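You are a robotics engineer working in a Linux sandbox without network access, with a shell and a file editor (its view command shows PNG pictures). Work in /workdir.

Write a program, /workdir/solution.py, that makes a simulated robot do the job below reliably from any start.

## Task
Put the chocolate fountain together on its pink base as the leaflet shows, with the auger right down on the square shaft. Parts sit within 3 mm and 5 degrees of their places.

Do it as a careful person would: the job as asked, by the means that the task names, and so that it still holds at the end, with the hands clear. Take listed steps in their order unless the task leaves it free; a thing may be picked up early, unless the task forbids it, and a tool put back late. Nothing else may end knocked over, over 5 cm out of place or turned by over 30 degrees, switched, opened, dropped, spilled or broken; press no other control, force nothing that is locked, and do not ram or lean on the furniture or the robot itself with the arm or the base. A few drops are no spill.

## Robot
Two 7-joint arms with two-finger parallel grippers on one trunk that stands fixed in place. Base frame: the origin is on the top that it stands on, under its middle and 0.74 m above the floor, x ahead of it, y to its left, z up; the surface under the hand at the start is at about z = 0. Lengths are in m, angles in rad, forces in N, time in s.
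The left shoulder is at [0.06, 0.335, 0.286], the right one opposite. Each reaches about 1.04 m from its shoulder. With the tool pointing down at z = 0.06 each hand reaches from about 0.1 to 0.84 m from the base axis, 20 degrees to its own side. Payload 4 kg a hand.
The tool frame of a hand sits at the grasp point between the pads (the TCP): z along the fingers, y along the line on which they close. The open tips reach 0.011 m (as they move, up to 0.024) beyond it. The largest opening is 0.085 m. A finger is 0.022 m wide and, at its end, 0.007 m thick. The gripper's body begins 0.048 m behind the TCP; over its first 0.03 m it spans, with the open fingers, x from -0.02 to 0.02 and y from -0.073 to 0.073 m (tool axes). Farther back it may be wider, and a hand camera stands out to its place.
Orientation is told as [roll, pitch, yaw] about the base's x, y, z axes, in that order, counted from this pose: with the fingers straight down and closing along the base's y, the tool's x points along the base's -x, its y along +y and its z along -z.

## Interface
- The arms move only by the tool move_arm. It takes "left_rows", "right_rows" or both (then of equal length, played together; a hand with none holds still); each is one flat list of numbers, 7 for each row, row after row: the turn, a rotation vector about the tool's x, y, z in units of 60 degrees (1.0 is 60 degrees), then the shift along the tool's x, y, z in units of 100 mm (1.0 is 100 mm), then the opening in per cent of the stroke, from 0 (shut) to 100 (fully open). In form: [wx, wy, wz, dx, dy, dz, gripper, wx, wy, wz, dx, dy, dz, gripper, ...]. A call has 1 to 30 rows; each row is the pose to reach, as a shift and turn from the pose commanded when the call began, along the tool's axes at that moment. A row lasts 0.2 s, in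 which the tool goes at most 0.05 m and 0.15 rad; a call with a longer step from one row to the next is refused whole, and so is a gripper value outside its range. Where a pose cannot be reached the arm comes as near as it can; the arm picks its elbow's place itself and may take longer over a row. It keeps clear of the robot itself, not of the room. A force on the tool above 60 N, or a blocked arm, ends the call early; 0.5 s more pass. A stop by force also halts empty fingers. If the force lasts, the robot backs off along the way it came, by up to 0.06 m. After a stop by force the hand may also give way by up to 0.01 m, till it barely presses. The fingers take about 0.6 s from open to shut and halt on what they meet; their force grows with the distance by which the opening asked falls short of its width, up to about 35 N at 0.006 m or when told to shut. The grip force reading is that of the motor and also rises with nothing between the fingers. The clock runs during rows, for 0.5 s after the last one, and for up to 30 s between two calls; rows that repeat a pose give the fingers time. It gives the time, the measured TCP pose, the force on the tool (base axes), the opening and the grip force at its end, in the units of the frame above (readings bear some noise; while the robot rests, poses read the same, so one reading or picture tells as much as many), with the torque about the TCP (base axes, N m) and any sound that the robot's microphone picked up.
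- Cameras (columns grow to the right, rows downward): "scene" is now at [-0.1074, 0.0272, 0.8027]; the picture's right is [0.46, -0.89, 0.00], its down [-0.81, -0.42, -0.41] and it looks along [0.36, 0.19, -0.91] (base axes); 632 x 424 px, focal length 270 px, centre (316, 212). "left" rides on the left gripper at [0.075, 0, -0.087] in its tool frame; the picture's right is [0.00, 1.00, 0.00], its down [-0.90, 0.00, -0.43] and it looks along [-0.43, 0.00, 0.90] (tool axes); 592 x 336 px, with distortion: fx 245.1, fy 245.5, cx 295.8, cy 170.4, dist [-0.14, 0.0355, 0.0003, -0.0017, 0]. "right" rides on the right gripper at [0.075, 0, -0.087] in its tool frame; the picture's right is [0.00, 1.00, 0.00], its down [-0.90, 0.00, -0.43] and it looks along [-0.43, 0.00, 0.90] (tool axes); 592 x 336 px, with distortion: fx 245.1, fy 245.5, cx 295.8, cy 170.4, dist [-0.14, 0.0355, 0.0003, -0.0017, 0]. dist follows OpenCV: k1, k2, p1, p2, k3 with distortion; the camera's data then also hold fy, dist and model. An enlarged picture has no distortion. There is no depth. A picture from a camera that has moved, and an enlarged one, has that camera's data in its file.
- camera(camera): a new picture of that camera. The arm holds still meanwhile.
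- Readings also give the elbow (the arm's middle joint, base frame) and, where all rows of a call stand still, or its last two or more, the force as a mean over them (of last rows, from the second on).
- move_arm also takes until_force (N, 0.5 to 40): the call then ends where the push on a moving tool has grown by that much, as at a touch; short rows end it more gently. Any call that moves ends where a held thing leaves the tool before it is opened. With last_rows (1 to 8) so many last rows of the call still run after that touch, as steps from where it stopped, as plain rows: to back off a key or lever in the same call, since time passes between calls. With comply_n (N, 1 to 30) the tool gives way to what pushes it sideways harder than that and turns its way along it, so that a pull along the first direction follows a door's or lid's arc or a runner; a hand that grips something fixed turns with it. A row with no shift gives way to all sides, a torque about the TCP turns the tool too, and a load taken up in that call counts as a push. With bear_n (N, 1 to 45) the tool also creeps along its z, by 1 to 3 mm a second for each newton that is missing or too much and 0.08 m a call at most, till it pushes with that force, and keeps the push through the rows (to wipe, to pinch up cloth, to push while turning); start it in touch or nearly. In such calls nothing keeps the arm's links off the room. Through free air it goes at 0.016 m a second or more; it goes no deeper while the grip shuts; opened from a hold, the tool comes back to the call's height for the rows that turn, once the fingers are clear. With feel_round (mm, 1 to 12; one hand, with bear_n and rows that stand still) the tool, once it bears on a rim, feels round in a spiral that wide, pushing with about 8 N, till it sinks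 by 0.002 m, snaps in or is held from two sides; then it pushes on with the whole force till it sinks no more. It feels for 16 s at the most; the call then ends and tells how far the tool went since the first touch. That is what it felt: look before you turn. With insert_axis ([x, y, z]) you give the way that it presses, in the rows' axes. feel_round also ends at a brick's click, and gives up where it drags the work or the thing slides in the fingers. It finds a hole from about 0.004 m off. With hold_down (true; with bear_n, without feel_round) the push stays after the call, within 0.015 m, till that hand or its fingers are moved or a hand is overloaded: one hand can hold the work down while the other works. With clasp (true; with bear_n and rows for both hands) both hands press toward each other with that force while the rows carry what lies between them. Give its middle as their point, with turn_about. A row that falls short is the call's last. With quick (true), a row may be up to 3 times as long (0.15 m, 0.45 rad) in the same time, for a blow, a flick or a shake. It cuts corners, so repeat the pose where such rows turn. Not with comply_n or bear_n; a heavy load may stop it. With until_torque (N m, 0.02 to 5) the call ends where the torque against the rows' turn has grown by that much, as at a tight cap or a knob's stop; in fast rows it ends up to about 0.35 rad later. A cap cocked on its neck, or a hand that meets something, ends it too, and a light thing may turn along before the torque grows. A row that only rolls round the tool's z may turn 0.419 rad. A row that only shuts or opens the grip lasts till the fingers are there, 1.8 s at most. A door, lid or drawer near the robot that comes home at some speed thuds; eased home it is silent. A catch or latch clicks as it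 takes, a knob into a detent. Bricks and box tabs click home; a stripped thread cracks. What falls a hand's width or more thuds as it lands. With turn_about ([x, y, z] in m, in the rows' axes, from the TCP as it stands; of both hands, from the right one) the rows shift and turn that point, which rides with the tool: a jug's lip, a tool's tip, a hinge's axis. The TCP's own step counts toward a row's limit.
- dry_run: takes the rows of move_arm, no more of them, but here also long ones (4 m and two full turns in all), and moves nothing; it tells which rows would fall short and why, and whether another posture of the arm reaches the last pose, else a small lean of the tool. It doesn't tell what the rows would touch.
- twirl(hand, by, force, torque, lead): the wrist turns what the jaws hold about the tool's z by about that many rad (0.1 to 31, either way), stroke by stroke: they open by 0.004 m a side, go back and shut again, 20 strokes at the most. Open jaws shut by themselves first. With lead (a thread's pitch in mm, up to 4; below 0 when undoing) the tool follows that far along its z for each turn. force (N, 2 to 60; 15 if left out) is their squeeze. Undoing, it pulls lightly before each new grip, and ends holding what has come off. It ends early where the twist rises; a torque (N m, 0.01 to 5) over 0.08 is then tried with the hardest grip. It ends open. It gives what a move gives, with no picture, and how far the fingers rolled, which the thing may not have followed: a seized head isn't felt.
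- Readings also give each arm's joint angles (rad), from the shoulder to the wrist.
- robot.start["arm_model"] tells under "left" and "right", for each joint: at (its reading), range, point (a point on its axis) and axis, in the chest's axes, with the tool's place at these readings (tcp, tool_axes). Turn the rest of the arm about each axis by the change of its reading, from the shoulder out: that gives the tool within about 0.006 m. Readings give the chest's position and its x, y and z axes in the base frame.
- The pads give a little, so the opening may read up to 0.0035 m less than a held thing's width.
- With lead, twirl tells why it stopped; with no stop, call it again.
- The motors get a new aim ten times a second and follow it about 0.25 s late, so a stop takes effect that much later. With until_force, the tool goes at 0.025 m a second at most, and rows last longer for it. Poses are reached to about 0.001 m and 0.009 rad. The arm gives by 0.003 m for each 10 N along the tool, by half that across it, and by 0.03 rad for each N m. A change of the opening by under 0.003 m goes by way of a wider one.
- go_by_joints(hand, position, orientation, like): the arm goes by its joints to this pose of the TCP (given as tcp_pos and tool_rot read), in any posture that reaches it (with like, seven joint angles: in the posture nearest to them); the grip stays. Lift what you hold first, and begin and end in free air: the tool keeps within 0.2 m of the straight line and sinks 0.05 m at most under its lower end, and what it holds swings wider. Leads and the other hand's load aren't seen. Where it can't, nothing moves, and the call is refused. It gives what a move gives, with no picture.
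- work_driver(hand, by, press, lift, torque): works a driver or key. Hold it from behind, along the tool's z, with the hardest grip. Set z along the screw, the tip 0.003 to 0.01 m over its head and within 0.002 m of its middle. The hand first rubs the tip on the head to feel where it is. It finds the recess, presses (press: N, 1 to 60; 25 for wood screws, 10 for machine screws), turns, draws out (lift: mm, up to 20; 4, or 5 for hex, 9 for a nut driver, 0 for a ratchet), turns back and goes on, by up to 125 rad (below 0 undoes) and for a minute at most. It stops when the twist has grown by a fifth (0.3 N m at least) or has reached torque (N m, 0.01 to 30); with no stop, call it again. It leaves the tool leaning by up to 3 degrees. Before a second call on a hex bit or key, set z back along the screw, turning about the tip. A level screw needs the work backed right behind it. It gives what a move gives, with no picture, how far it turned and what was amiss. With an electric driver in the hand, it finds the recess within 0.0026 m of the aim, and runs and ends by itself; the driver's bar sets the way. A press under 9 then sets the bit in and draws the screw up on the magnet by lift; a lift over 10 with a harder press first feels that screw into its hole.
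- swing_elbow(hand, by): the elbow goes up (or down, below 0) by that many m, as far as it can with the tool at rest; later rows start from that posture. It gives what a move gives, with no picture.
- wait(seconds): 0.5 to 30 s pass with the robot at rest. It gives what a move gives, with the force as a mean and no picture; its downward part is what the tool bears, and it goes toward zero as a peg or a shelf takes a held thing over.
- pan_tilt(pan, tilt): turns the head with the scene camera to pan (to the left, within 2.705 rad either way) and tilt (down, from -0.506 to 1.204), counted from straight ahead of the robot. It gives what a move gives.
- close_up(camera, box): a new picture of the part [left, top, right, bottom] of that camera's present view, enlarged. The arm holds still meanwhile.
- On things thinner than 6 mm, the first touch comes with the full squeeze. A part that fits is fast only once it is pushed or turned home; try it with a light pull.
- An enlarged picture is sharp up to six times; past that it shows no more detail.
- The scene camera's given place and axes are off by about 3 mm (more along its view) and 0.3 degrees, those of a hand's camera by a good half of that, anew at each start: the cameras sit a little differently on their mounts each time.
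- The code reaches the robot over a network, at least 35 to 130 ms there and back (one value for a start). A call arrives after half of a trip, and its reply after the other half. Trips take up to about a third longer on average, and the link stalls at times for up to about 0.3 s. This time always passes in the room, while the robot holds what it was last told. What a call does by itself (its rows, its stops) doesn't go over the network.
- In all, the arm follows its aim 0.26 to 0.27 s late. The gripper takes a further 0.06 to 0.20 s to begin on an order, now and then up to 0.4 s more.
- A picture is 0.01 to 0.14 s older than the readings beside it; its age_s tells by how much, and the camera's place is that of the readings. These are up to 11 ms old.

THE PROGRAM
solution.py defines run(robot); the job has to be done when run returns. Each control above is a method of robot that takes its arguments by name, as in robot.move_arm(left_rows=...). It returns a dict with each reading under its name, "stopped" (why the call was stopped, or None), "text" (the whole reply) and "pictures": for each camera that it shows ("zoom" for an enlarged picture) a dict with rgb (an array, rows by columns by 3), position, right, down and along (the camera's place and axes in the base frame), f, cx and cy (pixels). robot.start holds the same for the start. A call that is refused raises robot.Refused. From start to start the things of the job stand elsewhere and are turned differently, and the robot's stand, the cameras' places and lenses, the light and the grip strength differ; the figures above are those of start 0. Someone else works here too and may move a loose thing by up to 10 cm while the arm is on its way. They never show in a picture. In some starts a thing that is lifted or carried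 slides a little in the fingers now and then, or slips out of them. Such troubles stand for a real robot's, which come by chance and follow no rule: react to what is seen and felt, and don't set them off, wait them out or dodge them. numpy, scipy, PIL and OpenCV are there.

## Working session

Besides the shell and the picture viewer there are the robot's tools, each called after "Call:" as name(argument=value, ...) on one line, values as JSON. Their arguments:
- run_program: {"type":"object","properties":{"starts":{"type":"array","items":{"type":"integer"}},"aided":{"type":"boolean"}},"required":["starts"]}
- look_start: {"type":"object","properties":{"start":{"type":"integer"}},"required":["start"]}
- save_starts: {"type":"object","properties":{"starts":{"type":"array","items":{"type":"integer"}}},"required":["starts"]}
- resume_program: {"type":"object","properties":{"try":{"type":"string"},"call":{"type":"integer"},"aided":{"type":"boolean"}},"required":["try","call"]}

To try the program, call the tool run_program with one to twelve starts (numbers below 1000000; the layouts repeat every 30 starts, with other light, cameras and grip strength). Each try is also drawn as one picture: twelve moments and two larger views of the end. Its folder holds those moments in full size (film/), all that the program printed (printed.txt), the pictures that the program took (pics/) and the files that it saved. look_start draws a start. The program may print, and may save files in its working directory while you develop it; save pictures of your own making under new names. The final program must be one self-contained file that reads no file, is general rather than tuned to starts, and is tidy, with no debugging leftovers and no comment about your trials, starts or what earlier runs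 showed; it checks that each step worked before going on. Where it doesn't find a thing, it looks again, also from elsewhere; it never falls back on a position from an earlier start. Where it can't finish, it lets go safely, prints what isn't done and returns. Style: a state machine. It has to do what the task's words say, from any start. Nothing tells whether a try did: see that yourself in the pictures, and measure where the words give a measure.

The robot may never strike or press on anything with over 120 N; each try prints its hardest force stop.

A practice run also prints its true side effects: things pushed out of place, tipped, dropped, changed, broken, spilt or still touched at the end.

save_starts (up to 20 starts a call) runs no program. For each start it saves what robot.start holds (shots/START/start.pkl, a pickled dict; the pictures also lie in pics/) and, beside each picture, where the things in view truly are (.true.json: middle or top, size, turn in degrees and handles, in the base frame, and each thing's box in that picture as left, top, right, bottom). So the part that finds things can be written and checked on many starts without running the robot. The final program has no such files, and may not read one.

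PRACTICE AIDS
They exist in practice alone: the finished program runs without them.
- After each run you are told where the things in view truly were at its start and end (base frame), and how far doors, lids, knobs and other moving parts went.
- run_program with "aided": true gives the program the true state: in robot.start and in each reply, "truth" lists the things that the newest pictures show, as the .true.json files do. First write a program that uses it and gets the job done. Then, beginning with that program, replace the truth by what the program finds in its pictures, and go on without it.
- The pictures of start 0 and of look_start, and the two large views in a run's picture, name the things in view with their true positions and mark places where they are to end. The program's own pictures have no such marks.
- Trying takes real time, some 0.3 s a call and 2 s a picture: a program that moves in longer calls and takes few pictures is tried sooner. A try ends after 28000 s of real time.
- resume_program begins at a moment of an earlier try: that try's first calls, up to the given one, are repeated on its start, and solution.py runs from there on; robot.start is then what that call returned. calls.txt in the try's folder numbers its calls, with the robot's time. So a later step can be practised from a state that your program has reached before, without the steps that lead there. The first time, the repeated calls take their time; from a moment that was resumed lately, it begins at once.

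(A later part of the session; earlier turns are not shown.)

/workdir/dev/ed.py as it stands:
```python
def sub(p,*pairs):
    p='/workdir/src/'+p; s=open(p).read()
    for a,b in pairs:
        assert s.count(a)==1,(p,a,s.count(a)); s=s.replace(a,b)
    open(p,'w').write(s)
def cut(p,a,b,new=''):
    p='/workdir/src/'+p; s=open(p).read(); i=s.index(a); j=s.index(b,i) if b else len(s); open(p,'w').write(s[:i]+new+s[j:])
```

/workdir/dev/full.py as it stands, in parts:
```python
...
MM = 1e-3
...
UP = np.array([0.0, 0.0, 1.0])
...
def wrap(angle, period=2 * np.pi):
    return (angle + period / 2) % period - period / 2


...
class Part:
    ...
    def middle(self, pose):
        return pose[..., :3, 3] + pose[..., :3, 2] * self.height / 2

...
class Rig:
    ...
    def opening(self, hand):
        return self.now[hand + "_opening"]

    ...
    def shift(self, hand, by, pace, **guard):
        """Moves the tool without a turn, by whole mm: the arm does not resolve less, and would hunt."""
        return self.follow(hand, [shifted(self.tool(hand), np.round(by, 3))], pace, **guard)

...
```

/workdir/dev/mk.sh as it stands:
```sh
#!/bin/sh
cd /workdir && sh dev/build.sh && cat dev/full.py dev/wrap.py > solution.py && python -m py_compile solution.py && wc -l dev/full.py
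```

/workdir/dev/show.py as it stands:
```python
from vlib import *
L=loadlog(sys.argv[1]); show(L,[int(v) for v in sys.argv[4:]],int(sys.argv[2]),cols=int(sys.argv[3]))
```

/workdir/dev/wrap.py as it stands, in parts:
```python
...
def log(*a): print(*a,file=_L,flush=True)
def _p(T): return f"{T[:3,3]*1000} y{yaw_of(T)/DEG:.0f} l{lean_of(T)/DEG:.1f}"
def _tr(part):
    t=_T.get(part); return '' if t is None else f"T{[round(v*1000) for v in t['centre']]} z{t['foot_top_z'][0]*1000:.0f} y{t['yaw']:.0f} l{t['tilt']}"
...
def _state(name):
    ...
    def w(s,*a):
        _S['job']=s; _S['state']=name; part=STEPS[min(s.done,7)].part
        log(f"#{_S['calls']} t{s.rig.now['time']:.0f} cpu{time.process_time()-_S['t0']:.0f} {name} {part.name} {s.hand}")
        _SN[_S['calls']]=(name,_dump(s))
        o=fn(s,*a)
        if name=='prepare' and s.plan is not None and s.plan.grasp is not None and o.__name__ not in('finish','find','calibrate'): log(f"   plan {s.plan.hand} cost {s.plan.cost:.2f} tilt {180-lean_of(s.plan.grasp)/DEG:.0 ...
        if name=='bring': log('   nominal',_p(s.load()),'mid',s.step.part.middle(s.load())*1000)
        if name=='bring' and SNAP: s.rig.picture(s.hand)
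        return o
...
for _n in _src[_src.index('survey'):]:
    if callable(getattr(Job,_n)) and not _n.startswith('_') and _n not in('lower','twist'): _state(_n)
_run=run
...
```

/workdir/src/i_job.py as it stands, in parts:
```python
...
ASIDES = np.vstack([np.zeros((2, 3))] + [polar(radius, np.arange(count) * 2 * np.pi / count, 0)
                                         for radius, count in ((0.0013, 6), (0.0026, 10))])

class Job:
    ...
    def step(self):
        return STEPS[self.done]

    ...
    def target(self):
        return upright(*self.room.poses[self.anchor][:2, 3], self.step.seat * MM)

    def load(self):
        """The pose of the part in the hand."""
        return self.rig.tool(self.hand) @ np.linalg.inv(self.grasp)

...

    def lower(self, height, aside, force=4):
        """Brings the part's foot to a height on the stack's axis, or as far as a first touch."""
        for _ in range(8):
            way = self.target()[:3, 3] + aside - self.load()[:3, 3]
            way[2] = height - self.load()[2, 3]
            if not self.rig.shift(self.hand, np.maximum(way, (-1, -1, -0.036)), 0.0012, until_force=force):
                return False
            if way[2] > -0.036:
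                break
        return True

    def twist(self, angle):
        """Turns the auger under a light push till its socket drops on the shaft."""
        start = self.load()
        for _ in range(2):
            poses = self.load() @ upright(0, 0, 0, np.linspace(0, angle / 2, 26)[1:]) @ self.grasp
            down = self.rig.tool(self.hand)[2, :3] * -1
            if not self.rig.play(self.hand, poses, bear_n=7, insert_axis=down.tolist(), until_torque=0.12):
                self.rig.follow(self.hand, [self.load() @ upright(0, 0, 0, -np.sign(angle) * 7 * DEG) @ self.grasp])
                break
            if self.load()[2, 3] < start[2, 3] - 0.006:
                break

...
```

Call:
run_program(starts=[0,4,11], aided=true)

```text
start 0: the program ran to its end; ended at 721 s after 276 calls; force stops 0; side effects: none; picture: runs/020_start0/film.png
truly, at the start (base frame, m): fountain base middle [0.147, 0.201, 0.042], turned -1.0 degrees; fountain basin middle [0.224, 0.433, 0.018], turned 81.0 degrees; fountain auger middle [0.376, 0.555, 0.083], turned -59.0 degrees; fountain tower middle [0.307, 0.249, 0.078], turned -26.0 degrees; large fountain tier middle [0.26, 0.042, 0.018], turned -97.0 degrees; middle fountain tier middle [0.295, -0.145, 0.016], turned -124.0 degrees; small fountain tier middle [0.114, -0.229, 0.015], turned -2.0 degrees; fountain crown middle [0.175, 0.661, 0.014], turned -137.0 degrees; auger stabiliser middle [0.351, 0.171, 0.017], turned 17.0 degrees; leaflet middle [0.599, 0.272, 0.133], turned -89.0 degrees
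truly, at the end (base frame, m): fountain base middle [0.21, 0.181, 0.042], turned -8.0 degrees; fountain basin middle [0.21, 0.181, 0.074], turned 114.0 degrees; fountain auger middle [0.21, 0.181, 0.152], turned -95.0 degrees; fountain tower middle [0.21, 0.182, 0.138], turned 16.0 degrees; large fountain tier middle [0.21, 0.182, 0.118], turned -99.0 degrees; middle fountain tier middle [0.21, 0.183, 0.154], turned -128.0 degrees; small fountain tier middle [0.21, 0.181, 0.187], turned 0.0 degrees; fountain crown middle [0.21, 0.181, 0.219], turned 58.0 degrees; auger stabiliser middle [0.209, 0.18, 0.235], turned -4.0 degrees
The fountain is together.

start 4: the program ran to its end; ended at 614 s after 244 calls; force stops 0; side effects: none; picture: runs/020_start4/film.png
truly, at the start (base frame, m): fountain base middle [0.224, 0.008, 0.042], turned 36.0 degrees; fountain basin middle [0.285, 0.2, 0.018], turned -90.0 degrees; fountain auger middle [0.275, 0.43, 0.083], turned -55.0 degrees; fountain tower middle [0.255, 0.505, 0.078], turned -21.0 degrees; large fountain tier middle [0.249, -0.174, 0.018], turned -78.0 degrees; middle fountain tier middle [0.383, -0.259, 0.016], turned -92.0 degrees; small fountain tier middle [0.205, -0.46, 0.015], turned 84.0 degrees; fountain crown middle [0.283, 0.354, 0.014], turned 80.0 degrees; auger stabiliser middle [0.228, -0.357, 0.017], turned 97.0 degrees; leaflet middle [0.543, 0.119, 0.133], turned -106.0 degrees; leaflet middle [0.921, 0.0, 0.133], turned 90.0 degrees
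truly, at the end (base frame, m): fountain base middle [0.224, 0.008, 0.042], turned 36.0 degrees; fountain basin middle [0.224, 0.009, 0.074], turned -91.0 degrees; fountain auger middle [0.224, 0.008, 0.152], turned 39.0 degrees; fountain tower middle [0.224, 0.01, 0.138], turned 32.0 degrees; large fountain tier middle [0.223, 0.011, 0.118], turned -118.0 degrees; middle fountain tier middle [0.223, 0.01, 0.154], turned -65.0 degrees; small fountain tier middle [0.224, 0.009, 0.187], turned -132.0 degrees; fountain crown middle [0.225, 0.009, 0.219], turned 41.0 degrees; auger stabiliser middle [0.225, 0.009, 0.235], turned 139.0 degrees
The fountain is together.

start 11: the program ran to its end; ended at 567 s after 236 calls; force stops 0; side effects: cf tier1 is still touched; picture: runs/020_start11/film.png
truly, at the start (base frame, m): fountain base middle [0.438, -0.059, 0.042], turned 168.0 degrees; fountain basin middle [0.499, -0.308, 0.018], turned -118.0 degrees; fountain auger middle [0.325, -0.364, 0.083], turned 107.0 degrees; fountain tower middle [0.347, -0.55, 0.078], turned 56.0 degrees; large fountain tier middle [0.424, 0.135, 0.018], turned 107.0 degrees; middle fountain tier middle [0.298, 0.367, 0.016], turned 122.0 degrees; small fountain tier middle [0.453, 0.32, 0.015], turned 38.0 degrees; fountain crown middle [0.265, -0.434, 0.014], turned -51.0 degrees; auger stabiliser middle [0.242, 0.235, 0.017], turned 30.0 degrees; leaflet middle [0.194, -0.028, 0.133], turned 93.0 degrees
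truly, at the end (base frame, m): fountain base middle [0.438, -0.059, 0.042], turned 168.0 degrees; fountain basin middle [0.438, -0.059, 0.074], turned -89.0 degrees; fountain auger middle [0.437, -0.059, 0.152], turned 78.0 degrees; fountain tower middle [0.438, -0.058, 0.138], turned 157.0 degrees; large fountain tier middle [0.438, -0.057, 0.118], turned 104.0 degrees; middle fountain tier middle [0.438, -0.061, 0.189], turned 20.0 degrees; small fountain tier middle [0.453, 0.32, 0.015], turned 38.0 degrees; fountain crown middle [0.265, -0.434, 0.014], turned -51.0 degrees; auger stabiliser middle [0.242, 0.235, 0.017], turned 30.0 degrees; leaflet middle [0.194, -0.028, 0.133], turned 93.0 degrees
Not done: jam
```

```bash
cd /workdir && cut -c1-200 runs/020_start11/log.txt | tail -150 | head -110
```

```text
   [34] held right basin m0.69 c0.77 r0.35 dz0.5 [437.88 -58.26  97.54] y91 l0.2 T[438, -58, 115] z97 y-89 l0
#80 t190 cpu57 insert basin right
   #81 move_arm right t196 F[-0.7  2.2 -1.6] M[ 0.03 -0.07  0.01] o58.9 [437.38 -61.21  65.14] y91 l0.2 ["stopped in row 27 (right hand): TOUCH"]
   #82 move_arm right t197 F[ 0.1 -0.2 -1.7] M[ 0.03  0.   -0.01] o58.9 [437.63 -61.66  68.14] y91 l0.3 
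   #83 move_arm right t200 F[-0.3 -0.5 -1.4] M[-0.03  0.   -0.03] o58.9 [437.03 -59.06  56.24] y91 l0.3 ["stopped in row 14 (right hand): TOUCH"]
#83 t200 cpu57 release basin right
#85 t204 cpu57 verify basin right
   [35] standing right basin m0.77 c0.95 r0.51 dz0.5 [437.24 -58.9   56.41] y91 l0.0 T[438, -59, 74] z56 y-89 l0
#86 t204 cpu58 prepare auger right
   plan right cost 1.95 tilt 11
#87 t204 cpu62 gauge auger right
   [36] standing right basin m0.77 c0.95 r0.48 dz0.4 [437.26 -58.95  56.42] y91 l0.0 T[438, -59, 74] z56 y-89 l0
#88 t204 cpu64 approach auger right
   [37] standing right auger m0.79 c1.00 r0.78 dz1.0 [ 323.79 -364.23    0.  ] y66 l0.0 T[325, -364, 83] z0 y107 l0
   [38] standing right auger m0.84 c1.00 r0.89 dz0.9 [ 324.13 -364.48    0.02] y93 l0.0 T[325, -364, 83] z0 y107 l0
#95 t225 cpu68 take auger right
   #96 move_arm right t226 F[ 0.7 -0.6  0.4] M[ 0.    0.   -0.04] o26.0 [ 324.41 -363.55    0.03] y93 l0.0 
#96 t226 cpu68 bring auger right
   nominal [437.07 -56.55 149.35] y44 l0.4 mid [436.95 -57.18 232.34]
#98 t235 cpu68 align auger right
   [39] standing scene basin m0.75 c0.99 r0.64 dz3.0 [437.31 -59.45  56.51] y90 l0.0 T[438, -59, 74] z56 y-89 l0
   [40] held right auger m0.41 c0.93 r0.44 dz0.2 [437.08 -59.14 149.33] y137 l0.4 T[437, -58, 233] z150 y59 l0
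#103 t250 cpu72 insert auger right
   #104 move_arm right t253 F[-0.5 -0.4  0.6] M[-0.03  0.05  0.  ] o26.0 [436.69 -57.88  83.83] y137 l0.3 ["stopped in row 9 (right hand): TOUCH"]
   #105 move_arm right t258 F[-1.3  0.3  5.1] M[-0.06  0.08 -0.01] o26.0 [437.08 -57.14  83.93] y-173 l0.4 
   #106 move_arm right t264 F[ 3.  -1.   1.5] M[-0.17 -0.29  0.02] o26.0 [439.49 -58.94  80.77] y-123 l1.0 
   #107 move_arm right t266 F[ 2.  -0.6  1.1] M[ 0.   -0.23  0.01] o26.0 [440.06 -59.2   79.46] y-123 l1.0 ["stopped in row 6 (right hand): TOUCH"]
   #108 move_arm right t267 F[-0.2  0.2 -0.4] M[ 0.02 -0.03  0.  ] o26.0 [436.63 -57.89  83.93] y-123 l0.4 
   #109 move_arm right t268 F[ 0.4 -0.4  0.2] M[-0.01  0.   -0.03] o26.0 [436.71 -58.09  83.73] y-123 l0.3 ["stopped in row 3 (right hand): TOUCH"]
   #110 move_arm right t273 F[-0.5  1.6  6.6] M[ 0.11 -0.1   0.01] o26.0 [436.68 -57.84  83.53] y-173 l0.4 
   #111 move_arm right t279 F[-0.9 -0.3  8.8] M[-0.03  0.09  0.01] o26.0 [436.78 -57.84  83.83] y137 l0.4 
   #112 move_arm right t280 F[0.1 0.7 0.6] M[0.   0.02 0.  ] o26.0 [437.17 -59.    83.23] y137 l0.4 ["stopped in row 5 (right hand): TOUCH"]
   #113 move_arm right t282 F[ 0.6  0.4 -0.3] M[ 0.   -0.01  0.02] o26.0 [436.13 -59.47  86.83] y137 l0.3 
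   #114 move_arm right t283 F[0.4 0.  0.2] M[-0.06  0.   -0.01] o26.0 [435.44 -57.81  84.03] y137 l0.4 ["stopped in row 5 (right hand): TOUCH"]
   #115 move_arm right t287 F[ 0.1 -1.3 -0.3] M[-0.05 -0.03 -0.09] o26.0 [436.17 -60.52  68.84] y165 l0.4 ['stopped in row 15 (right hand): the torque grew by the amount asked; the commanded pose is n
   #116 move_arm right t288 F[ 0.1 -0.4  0.3] M[ 0.03 -0.02 -0.02] o26.0 [435.95 -60.06  68.84] y158 l0.4 
   #117 move_arm right t289 F[ 0.3 -0.8  0.4] M[-0.01  0.    0.03] o26.0 [435.88 -60.7   68.85] y158 l0.6 ["stopped in row 5 (right hand): TOUCH"]
#117 t289 cpu72 release auger right
#119 t293 cpu72 verify auger right
   [41] standing right auger m0.75 c1.00 r0.78 dz1.3 [436.77 -59.25  69.43] y38 l0.0 T[438, -59, 152] z69 y80 l0
#120 t293 cpu73 prepare tower right
   plan right cost 0.74 tilt 6
#121 t293 cpu77 gauge tower right
   [42] standing right basin m0.74 c0.90 r0.60 dz0.8 [436.95 -58.75  56.43] y91 l0.0 T[438, -59, 74] z56 y-89 l0
#122 t293 cpu79 approach tower right
   [43] standing right tower m0.67 c1.00 r0.36 dz-0.1 [ 346.6  -549.89   -0.08] y75 l0.0 T[347, -550, 78] z0 y56 l0
   [44] standing right tower m0.65 c1.00 r0.32 dz-0.3 [ 346.57 -549.92   -0.09] y146 l0.0 T[347, -550, 78] z0 y56 l0
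#129 t314 cpu83 take tower right
   #130 move_arm right t315 F[-0.4 -0.3  1.5] M[-0.01  0.   -0.01] o35.5 [ 346.55 -550.03   -0.39] y145 l0.1 
#130 t315 cpu83 bring tower right
   nominal [436.47 -59.85 249.72] y-113 l0.2 mid [436.4  -60.17 327.22]
#132 t327 cpu83 align tower right
   [45] standing scene basin m0.79 c0.86 r0.67 dz3.4 [437.25 -59.45  56.54] y91 l0.0 T[438, -59, 74] z56 y-89 l0
   [46] held right tower m0.44 c0.96 r0.32 dz0.4 [435.9  -60.09 249.73] y-66 l0.2 T[436, -60, 327] z250 y157 l0
#135 t333 cpu87 insert tower right
   #136 move_arm right t339 F[ 0.4  0.4 -2.1] M[0.   0.   0.03] o35.5 [435.7  -59.74 208.63] y-66 l0.3 
   #137 move_arm right t340 F[-0.5  0.3 -1.6] M[ 0.01  0.   -0.03] o35.5 [436.8  -58.64 206.93] y-66 l0.3 
   #138 move_arm right t347 F[ 0.1  0.8 -1.7] M[-0.02  0.03  0.  ] o35.5 [438.   -59.64 171.83] y-66 l0.3 
   #139 move_arm right t353 F[ 0.1  0.5 -0.7] M[ 0.   -0.02 -0.01] o35.5 [436.6  -58.74 137.63] y-66 l0.3 
   #140 move_arm right t354 F[-1.   0.3 -1.9] M[ 0.02  0.   -0.01] o35.5 [436.6  -58.44 135.73] y-66 l0.3 
   #141 move_arm right t361 F[ 0.4 -0.1 -1.3] M[-0.02  0.   -0.01] o35.5 [435.2  -57.65  99.62] y-66 l0.2 
   #142 move_arm right t367 F[ 1.1  0.1 -1.7] M[0.01 0.01 0.02] o35.5 [437.44 -58.44  64.33] y-66 l0.3 
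   #143 move_arm right t368 F[-1.1  0.  -2.5] M[ 0.   -0.02  0.  ] o35.5 [436.5  -59.62  63.92] y-66 l0.1 
   #144 move_arm right t370 F[ 0.  -0.5 -0.1] M[ 0.02 -0.03  0.01] o35.5 [437.7  -57.7   59.52] y-66 l0.1 ["stopped in row 7 (right hand): TOUCH"]
#144 t370 cpu87 release tower right
#146 t374 cpu87 verify tower right
   [47] standing right tower m0.68 c0.98 r0.28 dz-0.3 [437.5  -58.31  59.69] y-42 l0.0 T[438, -58, 138] z60 y157 l0
#147 t374 cpu89 prepare large tier right
   plan left cost 0.68 tilt 62
#148 t374 cpu91 gauge large tier left
   [48] standing left tower m0.75 c1.00 r0.35 dz0.6 [438.09 -58.27  59.71] y21 l0.0 T[438, -58, 138] z60 y157 l0
#153 t387 cpu94 approach large tier left
   [49] standing left large tier m0.63 c1.00 r0.00 dz1.6 [424.21 133.69   0.07] y0 l0.0 T[424, 135, 18] z0 y107 l0
   [50] standing left large tier m0.75 c1.00 r0.00 dz1.7 [424.18 133.88   0.12] y0 l0.0 T[424, 135, 18] z0 y107 l0
#161 t405 cpu94 take large tier left
   #162 move_arm left t407 F[-0.9  0.  -0.3] M[ 0.03  0.01 -0.03] o52.8 [424.94 133.68   0.02] y-0 l0.0 
#162 t407 cpu94 bring large tier left
   nominal [437.21 -56.81 249.92] y-3 l0.2 mid [437.17 -56.77 267.42]
#164 t416 cpu95 align large tier left
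   [51] standing scene basin m0.80 c0.81 r0.39 dz3.0 [437.23 -59.46  56.52] y91 l0.0 T[438, -59, 74] z56 y-89 l0
   [52] held left large tier m0.86 c0.86 r0.00 dz1.4 [437.26 -57.9  249.96] y-3 l0.2 T[437, -56, 268] z250 y104 l0
#167 t420 cpu97 insert large tier left
   #168 move_arm left t427 F[-0.1  0.8 -0.2] M[-0.03  0.01  0.  ] o52.8 [439.14 -56.89 206.56] y-3 l0.2 
   #169 move_arm left t428 F[-0.4  0.1 -0.1] M[0.01 0.03 0.  ] o52.8 [438.36 -59.1  207.24] y-3 l0.1 
   #170 move_arm left t434 F[ 0.  -0.2 -0.7] M[-0.02  0.03  0.01] o52.8 [437.82 -57.68 172.36] y-3 l0.1 
   #171 move_arm left t435 F[-0.3  0.3 -0.9] M[ 0.   -0.01  0.  ] o52.8 [438.72 -57.38 171.76] y-3 l0.1 
   #172 move_arm left t442 F[-0.3 -0.3 -0.3] M[-0.01 -0.01  0.03] o52.8 [437.22 -59.38 137.96] y-3 l0.1 
   #173 move_arm left t442 F[ 0.6 -0.3  0.2] M[-0.01  0.03 -0.02] o52.8 [438.42 -57.98 134.86] y-3 l0.1 
   #174 move_arm left t449 F[ 0.1  0.4 -0.5] M[ 0.02 -0.01  0.01] o52.8 [438.52 -58.08 100.16] y-3 l0.1 
   #175 move_arm left t450 F[ 0.5 -0.6  2.5] M[ 0.    0.09 -0.01] o52.8 [438.44 -58.04 100.06] y-3 l0.1 
   #176 move_arm left t451 F[ 0.2 -0.9  1.3] M[0.04 0.06 0.03] o52.8 [438.5  -58.08 100.06] y-2 l0.1 ["stopped in row 3 (left hand): TOUCH"]
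#176 t451 cpu97 release large tier left
#178 t454 cpu97 verify large tier left
   [53] standing left large tier m0.53 c0.67 r0.00 dz4.3 [438.77 -56.99 100.11] y-2 l0.0 T[438, -57, 118] z100 y104 l0
#179 t454 cpu97 prepare middle tier left
   plan left cost 0.65 tilt 54
#180 t454 cpu100 gauge middle tier left
   [54] standing left tower m0.61 c0.60 r0.00 dz-0.1 [438.09 -59.97  59.7 ] y21 l0.0 T[438, -58, 138] z60 y157 l0
#181 t454 cpu102 approach middle tier left
   [55] standing left middle tier m0.82 c1.00 r0.00 dz1.8 [296.94 366.02   0.07] y0 l0.0 T[298, 367, 16] z0 y122 l0
   [56] standing left middle tier m0.74 c1.00 r0.00 dz1.6 [296.97 365.93   0.11] y0 l0.0 T[298, 367, 16] z0 y122 l0
#190 t482 cpu103 take middle tier left
   #191 move_arm left t484 F[-0.2  0.6 -0.3] M[0.02 0.   0.  ] o46.5 [297.26 365.3    0.29] y0 l0.2 
#191 t484 cpu103 bring middle tier left
   nominal [440.7  -62.61 249.71] y-102 l0.0 mid [440.7  -62.61 265.71]
#193 t495 cpu103 align middle tier left
   [57] standing scene basin m0.87 c0.29 r0.00 dz0.0 [436.96 -59.59  56.44] y133 l0.0 T[438, -59, 74] z56 y-89 l0
   [58] held left middle tier m0.74 c1.00 r0.00 dz1.3 [442.15 -62.09 249.74] y-102 l0.0 T[442, -61, 266] z249 y20 l0
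#196 t500 cpu106 insert middle tier left
   #197 move_arm left t506 F[ 0.1  0.1 -0.2] M[0.01 0.02 0.01] o46.5 [437.34 -58.65 206.92] y-102 l0.1 
```

```bash
cd /workdir && cut -c1-190 runs/020_start0/log.txt | grep -v "move_arm" | head -150
```

```text
#0 t0 cpu0 survey basin None
#8 t21 cpu2 find basin None
   [0] standing scene stabiliser m0.71 c1.00 r0.78 dz2.8 [350.41 170.01   0.07] y77 l0.0 T[351, 171, 17] z0 y17 l0
   [1] standing scene large tier m0.62 c1.00 r0.00 dz3.3 [258.91  39.92   0.08] y0 l0.0 T[260, 42, 18] z0 y-97 l0
   [2] standing scene small tier m0.71 c1.00 r0.00 dz1.7 [ 112.25 -231.89    0.04] y0 l0.0 T[114, -229, 15] z0 y-2 l0
   [3] standing scene middle tier m0.74 c1.00 r0.00 dz2.8 [ 294.1  -147.93    0.07] y0 l0.0 T[295, -145, 16] z0 y-124 l0
   [4] standing scene tower m0.56 c1.00 r0.39 dz2.7 [305.79 248.78   0.08] y19 l0.0 T[307, 249, 78] z0 y-26 l0
   [5] standing scene base m0.74 c1.00 r0.29 dz2.5 [145.45 199.79   0.06] y2 l0.0 T[147, 201, 42] z0 y-1 l0
   [6] standing scene auger m0.56 c1.00 r0.51 dz0.2 [374.92 554.86   0.01] y-63 l0.0 T[376, 555, 83] z0 y-59 l0
   [7] standing scene basin m0.78 c0.74 r0.41 dz4.4 [222.73 433.2    0.13] y81 l0.0 T[224, 433, 18] z0 y81 l0
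   [8] standing left crown m0.96 c1.00 r0.00 dz5.0 [175.05 660.26   0.1 ] y0 l0.0 T[175, 661, 14] z0 y-137 l0
#23 t46 cpu21 prepare basin None
#23 t46 cpu21 calibrate basin None
   [9] standing left base m0.74 c1.00 r0.31 dz-1.3 [148.11 199.43   0.02] y85 l0.0 T[147, 201, 42] z0 y-1 l0
   !! MOVED base [0.147, 0.201, 0.042] -> [0.201, 0.184, 0.042] 0
   [10] standing left base NONE m0.02 c0.97 r0.00 dz0.0 [134.37 199.3    2.87] y2 l0.0 T[203, 183, 42] z0 y-7 l0
#29 t62 cpu24 find basin None
   !! MOVED base [0.203, 0.183, 0.042] -> [0.21, 0.181, 0.042] 0
   [11] standing scene base m0.73 c1.00 r0.19 dz3.0 [208.62 179.66   0.07] y81 l0.0 T[210, 181, 42] z0 y-8 l0
#36 t74 cpu27 prepare basin None
#36 t74 cpu27 calibrate basin None
   [12] standing left base m0.76 c1.00 r0.50 dz-0.7 [210.69 179.74   0.06] y84 l0.0 T[210, 181, 42] z0 y-8 l0
   [13] standing left base m0.93 c1.00 r0.21 dz-0.9 [210.41 179.6    0.06] y84 l0.0 T[210, 181, 42] z0 y-8 l0
   [14] standing left base m0.82 c1.00 r0.39 dz-1.0 [210.64 179.55   0.05] y167 l0.0 T[210, 181, 42] z0 y-8 l0
   [15] standing left base m0.89 c0.90 r0.47 dz-0.4 [210.48 179.7    0.06] y168 l0.0 T[210, 181, 42] z0 y-8 l0
   cal left 4 [-0.11 -0.17 -0.7  -1.75  0.66  1.22] [210.39 179.72   0.  ] y84 l0.0 misfit 0.17
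#48 t116 cpu33 prepare basin None
#48 t116 cpu33 calibrate basin None
   [16] standing right base m0.80 c1.00 r0.39 dz3.0 [209.27 180.5    0.07] y87 l0.0 T[210, 181, 42] z0 y-8 l0
   [17] standing right base m0.74 c1.00 r0.58 dz3.6 [210.44 179.83   0.09] y170 l0.0 T[210, 181, 42] z0 y-8 l0
   [18] standing right base m0.79 c1.00 r0.27 dz3.5 [209.69 180.41   0.08] y84 l0.0 T[210, 181, 42] z0 y-8 l0
   [19] standing right base m0.92 c0.83 r0.42 dz3.2 [211.1  181.15   0.07] y82 l0.0 T[210, 181, 42] z0 y-8 l0
   cal right 4 [ 1.05 -0.27  3.73  0.74 -4.1   2.51] [210.28 179.87   0.  ] y87 l0.0 misfit 0.24
#60 t160 cpu42 prepare basin None
   plan right cost 3.03 tilt 22
#61 t160 cpu48 gauge basin right
   [20] standing right base m0.93 c0.83 r0.40 dz-0.1 [210.31 179.87  -0.  ] y87 l0.0 T[210, 181, 42] z0 y-8 l0
#62 t160 cpu49 approach basin right
   [21] standing right basin m0.89 c1.00 r0.71 dz0.8 [223.7  432.34   0.07] y81 l0.0 T[224, 433, 18] z0 y81 l0
   [22] standing right basin m0.91 c0.94 r0.60 dz0.9 [223.86 432.32   0.09] y81 l0.0 T[224, 433, 18] z0 y81 l0
#70 t185 cpu53 take basin right
#71 t187 cpu53 bring basin right
   nominal [212.27 180.92 200.58] y114 l0.2 mid [212.21 180.94 218.48]
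#72 t195 cpu54 align basin right
   [23] standing scene base m0.48 c0.91 r0.08 dz2.8 [210.24 179.64   0.06] y148 l0.0 T[210, 181, 42] z0 y-8 l0
   [24] held right basin m0.63 c0.79 r0.38 dz-0.2 [211.77 180.81 200.57] y115 l0.2 T[212, 182, 218] z199 y114 l0
#81 t221 cpu57 insert basin right
#82 t228 cpu57 release basin right
#84 t232 cpu57 verify basin right
   [25] standing right basin m0.68 c0.96 r0.84 dz0.5 [210.31 180.16  56.41] y114 l0.0 T[210, 181, 74] z56 y114 l0
#85 t232 cpu59 prepare auger right
   plan left cost 2.32 tilt 0
#86 t232 cpu63 gauge auger left
   [26] standing left basin m0.72 c0.99 r0.66 dz0.7 [210.27 180.23  56.43] y115 l0.0 T[210, 181, 74] z56 y114 l0
#91 t248 cpu66 approach auger left
   [27] standing left auger m0.67 c1.00 r0.72 dz0.8 [376.25 553.96  -0.05] y-59 l0.0 T[376, 555, 83] z0 y-59 l0
   [28] standing left auger m0.67 c1.00 r0.70 dz0.8 [376.19 553.48  -0.03] y-59 l0.0 T[376, 555, 83] z0 y-59 l0
#99 t266 cpu69 take auger left
#100 t268 cpu69 bring auger left
   nominal [212.   179.47 198.67] y-162 l0.2 mid [211.7  179.42 281.67]
#102 t280 cpu70 align auger left
   [29] standing scene basin m0.75 c1.00 r0.50 dz4.8 [210.63 180.3   56.54] y114 l0.0 T[210, 181, 74] z56 y114 l0
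   [30] held left auger m0.51 c0.98 r0.49 dz0.4 [212.49 178.74 198.68] y-135 l0.2 T[213, 180, 281] z198 y-162 l0
#108 t303 cpu73 insert auger left
#113 t317 cpu73 release auger left
#115 t321 cpu73 verify auger left
   [31] standing left auger m0.76 c1.00 r0.81 dz1.0 [210.54 179.2   69.42] y-94 l0.0 T[210, 181, 152] z69 y-95 l0
#116 t321 cpu74 prepare tower left
   plan right cost 1.49 tilt 16
#117 t321 cpu77 gauge tower right
   [32] standing right basin m0.78 c0.79 r0.67 dz0.4 [210.81 180.32  56.44] y115 l0.0 T[210, 181, 74] z56 y114 l0
#122 t338 cpu80 approach tower right
   [33] standing right tower m0.75 c1.00 r0.00 dz-0.1 [306.48 248.31   0.  ] y19 l0.0 T[307, 249, 78] z0 y-26 l0
   [34] standing right tower m0.75 c1.00 r0.76 dz-0.2 [306.55 248.08   0.  ] y41 l0.0 T[307, 249, 78] z0 y-26 l0
#130 t356 cpu84 take tower right
#131 t358 cpu84 bring tower right
   nominal [210.95 179.46 249.1 ] y82 l0.2 mid [211.14 179.58 326.6 ]
#133 t366 cpu84 align tower right
   [35] standing scene basin m0.71 c0.87 r0.46 dz4.8 [210.62 180.3   56.55] y114 l0.0 T[210, 181, 74] z56 y114 l0
   [36] held right tower m0.63 c0.98 r0.53 dz-0.7 [210.43 179.75 249.09] y166 l0.2 T[210, 180, 326] z248 y15 l0
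#136 t372 cpu88 insert tower right
#146 t410 cpu88 release tower right
#148 t414 cpu88 verify tower right
   [37] standing right tower m0.80 c1.00 r0.00 dz0.2 [210.32 180.28  59.7 ] y166 l0.0 T[210, 181, 138] z60 y15 l0
#149 t414 cpu90 prepare large tier right
   plan right cost 0.95 tilt 62
#150 t414 cpu92 gauge large tier right
   [38] standing right tower m0.77 c1.00 r0.00 dz0.2 [210.45 180.28  59.71] y166 l0.0 T[210, 181, 138] z60 y15 l0
#151 t414 cpu94 approach large tier right
   [39] standing right large tier m0.74 c1.00 r0.00 dz1.4 [260.79  40.64   0.05] y0 l0.0 T[260, 42, 18] z0 y-97 l0
   [40] standing right large tier m0.68 c1.00 r0.00 dz1.0 [261.03  40.47   0.07] y0 l0.0 T[260, 42, 18] z0 y-97 l0
#158 t432 cpu95 take large tier right
#159 t434 cpu95 bring large tier right
   nominal [209.19 181.43 249.96] y-3 l0.3 mid [209.12 181.35 267.46]
#161 t442 cpu96 align large tier right
   [41] standing scene basin m0.66 c0.80 r0.39 dz4.6 [210.73 180.11  56.55] y114 l0.0 T[210, 181, 74] z56 y114 l0
   [42] held right large tier m0.87 c0.87 r0.00 dz0.6 [208.85 180.74 249.97] y-3 l0.3 T[208, 182, 267] z249 y-99 l1
#164 t447 cpu98 insert large tier right
#171 t477 cpu98 release large tier right
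#173 t480 cpu98 verify large tier right
   [43] standing right large tier m0.40 c0.64 r0.00 dz-1.8 [212.61 180.11  99.95] y-3 l0.0 T[209, 182, 118] z100 y-99 l0
#174 t480 cpu98 prepare middle tier right
   plan right cost 0.49 tilt 47
#175 t480 cpu101 gauge middle tier right
   [44] standing right tower m0.58 c0.60 r0.00 dz-0.0 [209.96 181.32  59.71] y166 l0.0 T[210, 182, 138] z60 y16 l0
#176 t480 cpu103 approach middle tier right
   [45] standing right middle tier m0.85 c1.00 r0.00 dz1.6 [ 294.88 -146.39    0.04] y0 l0.0 T[295, -145, 16] z0 y-124 l0
   [46] standing right middle tier m0.81 c1.00 r0.00 dz1.0 [ 294.87 -146.16    0.06] y0 l0.0 T[295, -145, 16] z0 y-124 l0
#186 t506 cpu104 take middle tier right
#187 t508 cpu104 bring middle tier right
   nominal [211.1  181.58 248.7 ] y-3 l0.5 mid [211.   181.69 264.7 ]
#189 t518 cpu105 align middle tier right
   [47] standing scene basin m0.74 c0.62 r0.00 dz4.6 [210.75 180.19  56.55] y114 l0.0 T[210, 181, 74] z56 y114 l0
   [48] held right middle tier m0.84 c0.99 r0.00 dz-0.7 [210.96 181.21 248.69] y-3 l0.5 T[210, 182, 263] z246 y-128 l1
#192 t522 cpu107 insert middle tier right
#197 t544 cpu107 release middle tier right
#199 t547 cpu107 verify middle tier right
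   [49] standing right middle tier m0.49 c0.62 r0.00 dz-1.6 [212.21 179.85 137.97] y-3 l0.0 T[210, 183, 154] z138 y-128 l0
#200 t547 cpu107 prepare small tier right
   plan left cost 3.85 tilt 47
#201 t547 cpu111 gauge small tier left
   [50] standing left tower m0.70 c0.56 r0.00 dz1.0 [209.84 181.04  59.73] y166 l0.0 T[210, 182, 138] z60 y16 l0
#208 t567 cpu114 approach small tier left
   [51] standing left small tier m0.91 c1.00 r0.00 dz2.4 [ 113.93 -229.79    0.02] y0 l0.0 T[114, -229, 15] z0 y-2 l0
   [52] standing left small tier m0.81 c1.00 r0.00 dz1.6 [ 113.88 -229.78    0.05] y0 l0.0 T[114, -229, 15] z0 y-2 l0
#217 t585 cpu114 take small tier left
#218 t587 cpu114 bring small tier left
   nominal [208.46 180.91 250.13] y2 l0.2 mid [208.42 180.89 264.63]
#220 t598 cpu115 align small tier left
   [53] standing scene basin m0.81 c0.62 r0.00 dz4.6 [210.77 180.2   56.55] y114 l0.0 T[210, 181, 74] z56 y114 l0
   [54] held left small tier m0.72 c1.00 r0.00 dz1.3 [208.29 179.86 250.16] y2 l0.2 T[209, 181, 265] z250 y0 l0
#223 t602 cpu117 insert small tier left
#227 t617 cpu118 release small tier left
#229 t621 cpu118 verify small tier left
   [55] standing left small tier m0.61 c0.65 r0.00 dz3.0 [211.31 180.72 172.57] y2 l0.0 T[210, 181, 187] z172 y0 l0
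#230 t621 cpu118 prepare crown left
   plan left cost 1.17 tilt 16
#231 t621 cpu119 gauge crown left
   [56] standing left tower m0.90 c0.29 r0.00 dz-0.2 [209.69 180.55  59.72] y166 l0.0 T[210, 182, 138] z60 y16 l0
#232 t621 cpu122 approach crown left
   [57] standing left crown m0.95 c1.00 r0.00 dz3.1 [175.52 659.74   0.09] y0 l0.0 T[175, 661, 14] z0 y-137 l0
   [58] standing left crown m0.93 c1.00 r0.00 dz2.2 [175.36 659.66   0.13] y0 l0.0 T[175, 661, 14] z0 y-137 l0
#243 t643 cpu122 take crown left
#244 t645 cpu122 bring crown left
   nominal [210.02 182.46 249.42] y-165 l0.3 mid [209.96 182.44 263.42]
#246 t657 cpu123 align crown left
   [59] standing scene basin m0.83 c0.59 r0.00 dz4.7 [210.79 180.23  56.55] y114 l0.0 T[210, 181, 74] z56 y114 l0
   [60] held left crown m0.74 c0.99 r0.00 dz1.4 [210.79 181.66 249.45] y-165 l0.3 T[211, 183, 263] z249 y58 l0
#249 t661 cpu125 insert crown left
#252 t670 cpu125 release crown left
```

```bash
cd /workdir && cut -c1-170 runs/020_start11/log.txt | tail -42 | head -24; tail -3 runs/020_start11/log.txt; grep -n "standing left tower\|standing right tower" runs/020_start4/log.txt | cut -c1-140; cd dev; python show.py 020_start11 500 2 53 54
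```

```text
#196 t500 cpu106 insert middle tier left
   #197 move_arm left t506 F[ 0.1  0.1 -0.2] M[0.01 0.02 0.01] o46.5 [437.34 -58.65 206.92] y-102 l0.1 
   #198 move_arm left t507 F[-0.3 -0.3 -1.2] M[ 0.   -0.03  0.  ] o46.5 [437.47 -60.12 206.92] y-102 l0.1 
   #199 move_arm left t514 F[ 0.2 -0.6 -0.1] M[0.01 0.   0.  ] o46.5 [438.36 -59.81 171.82] y-102 l0.1 
   #200 move_arm left t515 F[-0.6 -0.2 -0.7] M[-0.04 -0.01  0.  ] o46.5 [438.63 -59.63 170.74] y-102 l0.1 
   #201 move_arm left t516 F[-0.8  0.3  0.3] M[ 0.02 -0.04 -0.02] o46.5 [438.55 -60.7  169.04] y-102 l0.0 ["stopped in row 5 (left hand): TOUCH"]
   #202 move_arm left t517 F[-0.3  0.6 -1.1] M[ 0.    0.04 -0.01] o46.5 [438.27 -60.72 172.92] y-102 l0.1 
   #203 move_arm left t519 F[-0.1 -0.1  0.8] M[0.04 0.01 0.03] o46.5 [439.02 -61.03 169.24] y-102 l0.1 ["stopped in row 6 (left hand): TOUCH"]
   #204 move_arm left t520 F[ 0.   0.  -0.7] M[ 0.01  0.04 -0.02] o46.5 [438.76 -60.91 173.52] y-102 l0.1 
   #205 move_arm left t522 F[-0.1 -0.3  1.5] M[ 0.   -0.04  0.03] o46.5 [438.85 -60.6  169.14] y-102 l0.0 ["stopped in row 8 (left hand): TOUCH"]
   #206 move_arm left t523 F[-0.4  0.  -0.3] M[-0.01 -0.03 -0.02] o46.5 [438.32 -60.32 173.01] y-102 l0.2 
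   #207 move_arm left t525 F[ 0.  -0.3  0.6] M[ 0.02 -0.03  0.  ] o46.5 [438.54 -60.07 169.24] y-102 l0.0 ["stopped in row 6 (left hand): TOUCH"]
   #208 move_arm left t526 F[ 0.9  0.  -0.3] M[-0.01  0.   -0.01] o46.5 [438.66 -60.69 172.82] y-102 l0.1 
   #209 move_arm left t528 F[-0.8  0.   0. ] M[0.04 0.   0.  ] o46.5 [438.54 -60.57 169.14] y-102 l0.0 ["stopped in row 7 (left hand): TOUCH"]
   #210 move_arm left t529 F[-0.7 -0.3 -0.8] M[0.01 0.03 0.01] o46.5 [438.46 -60.39 173.32] y-102 l0.1 
   #211 move_arm left t531 F[0.2 0.5 0.1] M[ 0.02 -0.03 -0.02] o46.5 [438.14 -60.57 169.14] y-102 l0.0 ["stopped in row 7 (left hand): TOUCH"]
   #212 move_arm left t532 F[ 0.9  0.6 -1.2] M[-0.02 -0.01  0.02] o46.5 [437.95 -60.68 173.12] y-102 l0.1 
   #213 move_arm left t534 F[-0.6 -0.1  0.8] M[ 0.   -0.03  0.01] o46.5 [437.75 -60.49 169.24] y-102 l0.0 ["stopped in row 7 (left hand): TOUCH"]
   #214 move_arm left t535 F[ 0.   1.  -0.2] M[-0.01 -0.01  0.  ] o46.5 [437.66 -61.12 173.22] y-102 l0.1 
   #215 move_arm left t537 F[1.2 0.2 0.5] M[ 0.01 -0.02 -0.02] o46.5 [438.42 -60.73 169.14] y-102 l0.1 ["stopped in row 7 (left hand): TOUCH"]
   #216 move_arm left t538 F[-0.7  0.9 -0.9] M[-0.01 -0.01 -0.02] o46.5 [438.36 -61.01 172.52] y-102 l0.1 
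   #217 move_arm left t540 F[-1.   0.4  0.9] M[ 0.03 -0.05 -0.02] o46.5 [437.55 -60.39 169.34] y-102 l0.0 ["stopped in row 6 (left hand): TOUCH"]
   #218 move_arm left t541 F[ 0.   0.  -0.2] M[ 0.   -0.01 -0.01] o46.5 [438.38 -60.77 173.22] y-102 l0.1 
   #219 move_arm left t543 F[-0.7  0.   0.6] M[ 0.02 -0.03 -0.03] o46.5 [438.73 -60.03 169.34] y-102 l0.1 ["stopped in row 7 (left hand): TOUCH"]
   #235 move_arm left t566 F[0.5 0.7 1.3] M[ 0.05 -0.04 -0.02] o46.5 [438.32 -60.83 169.14] y-102 l0.1 ["stopped in row 6 (left hand): TOUCH"]
   #236 move_arm left t567 F[ 0.2  0.1 -0.5] M[0.01 0.   0.03] o46.5 [437.76 -60.82 173.32] y-102 l0.1 
END 236 calls 71 pics cpu 105.98822245
78:   [35] standing right tower m0.53 c1.00 r0.18 dz-0.8 [255.89 505.14   0.03] y87 l0.0 T[255, 505, 78] z0 y-21 l0
79:   [36] standing right tower m0.71 c1.00 r0.65 dz-0.2 [255.92 504.85   0.02] y168 l0.0 T[255, 505, 78] z0 y-21 l0
101:   [39] standing right tower m0.58 c0.98 r0.40 dz-0.5 [224.36   9.36  59.69] y-62 l0.0 T[224, 9, 138] z60 y34 l0
105:   [40] standing right tower m0.59 c0.98 r0.40 dz-0.3 [224.39   9.28  59.68] y-60 l0.0 T[224, 9, 138] z60 y34 l0
132:   [46] standing right tower m0.53 c0.59 r0.00 dz-0.4 [224.11  10.26  59.66] y-60 l0.0 T[224, 10, 138] z60 y32 l0
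155:   [52] standing right tower m0.74 c0.43 r0.00 dz0.1 [224.49  10.02  59.66] y-60 l0.0 T[224, 10, 138] z60 y32 l0
176:   [58] standing right tower m0.96 c0.38 r0.00 dz-0.5 [224.43  10.27  59.65] y-60 l0.0 T[224, 10, 138] z60 y32 l0
```

View /workdir/pics/a.png

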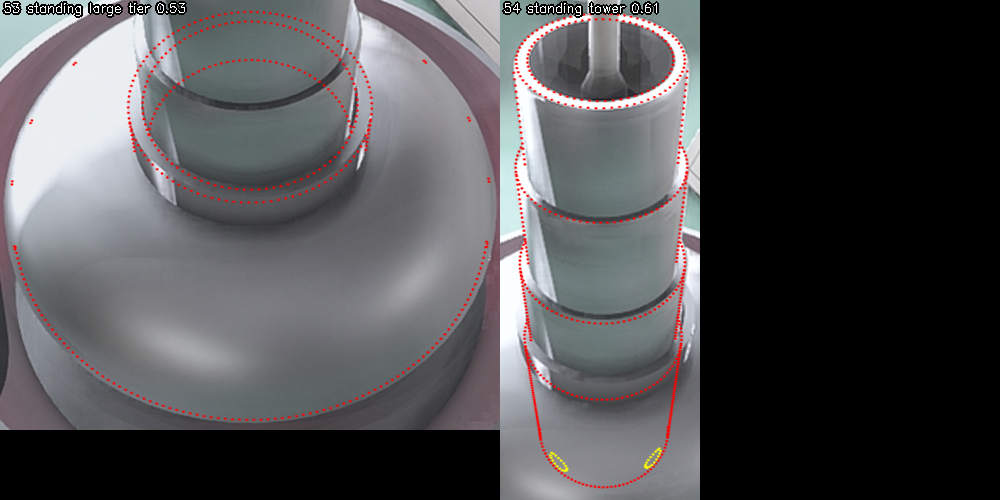

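```bash
cd /workdir/dev && python - <<'E'
from ed import *
cut('i_job.py','    def lower(self, height, aside, force=4):','    def twist(self, angle):','''    def centre(self, aside):
        """Moves the part level to the stack's axis, or a little aside of it."""
        for _ in range(3):
            way = (self.target()[:3, 3] + aside - self.load()[:3, 3]) * (1, 1, 0)
            if abs(way).max() < 0.6 * MM or not self.rig.shift(self.hand, way, 0.004, until_force=4):
                break

    def lower(self, height, aside, force=4):
        """Brings the part's foot straight down to a height, or as far as a first touch."""
        drop = self.load()[2, 3] - height
        stages = int(np.ceil(drop / 0.034))
        for _ in range(stages):
            self.centre(aside)
            if not self.rig.shift(self.hand, -UP * drop / stages, 0.0012, until_force=force):
                return False
        return True

''')
sub('i_job.py',('((0.0013, 6), (0.0026, 10))','((0.0015, 6), (0.003, 10))'))
s=open('/workdir/dev/wrap.py').read()
s=s.replace("_n not in('lower','twist')","_n not in('lower','twist','centre')")
s=s.replace("""        if name=='bring': log('   nominal',_p(s.load()),'mid',s.step.part.middle(s.load())*1000)""","""        if name=='bring': log('   nominal',_p(s.load()),'mid',s.step.part.middle(s.load())*1000,_tr(s.step.part),f'o{s.rig.opening(s.hand)*1000:.1f}')""")
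open('/workdir/dev/wrap.py','w').write(s)
E
cd .. && sh dev/mk.sh
```

```text
1550 dev/full.py
```

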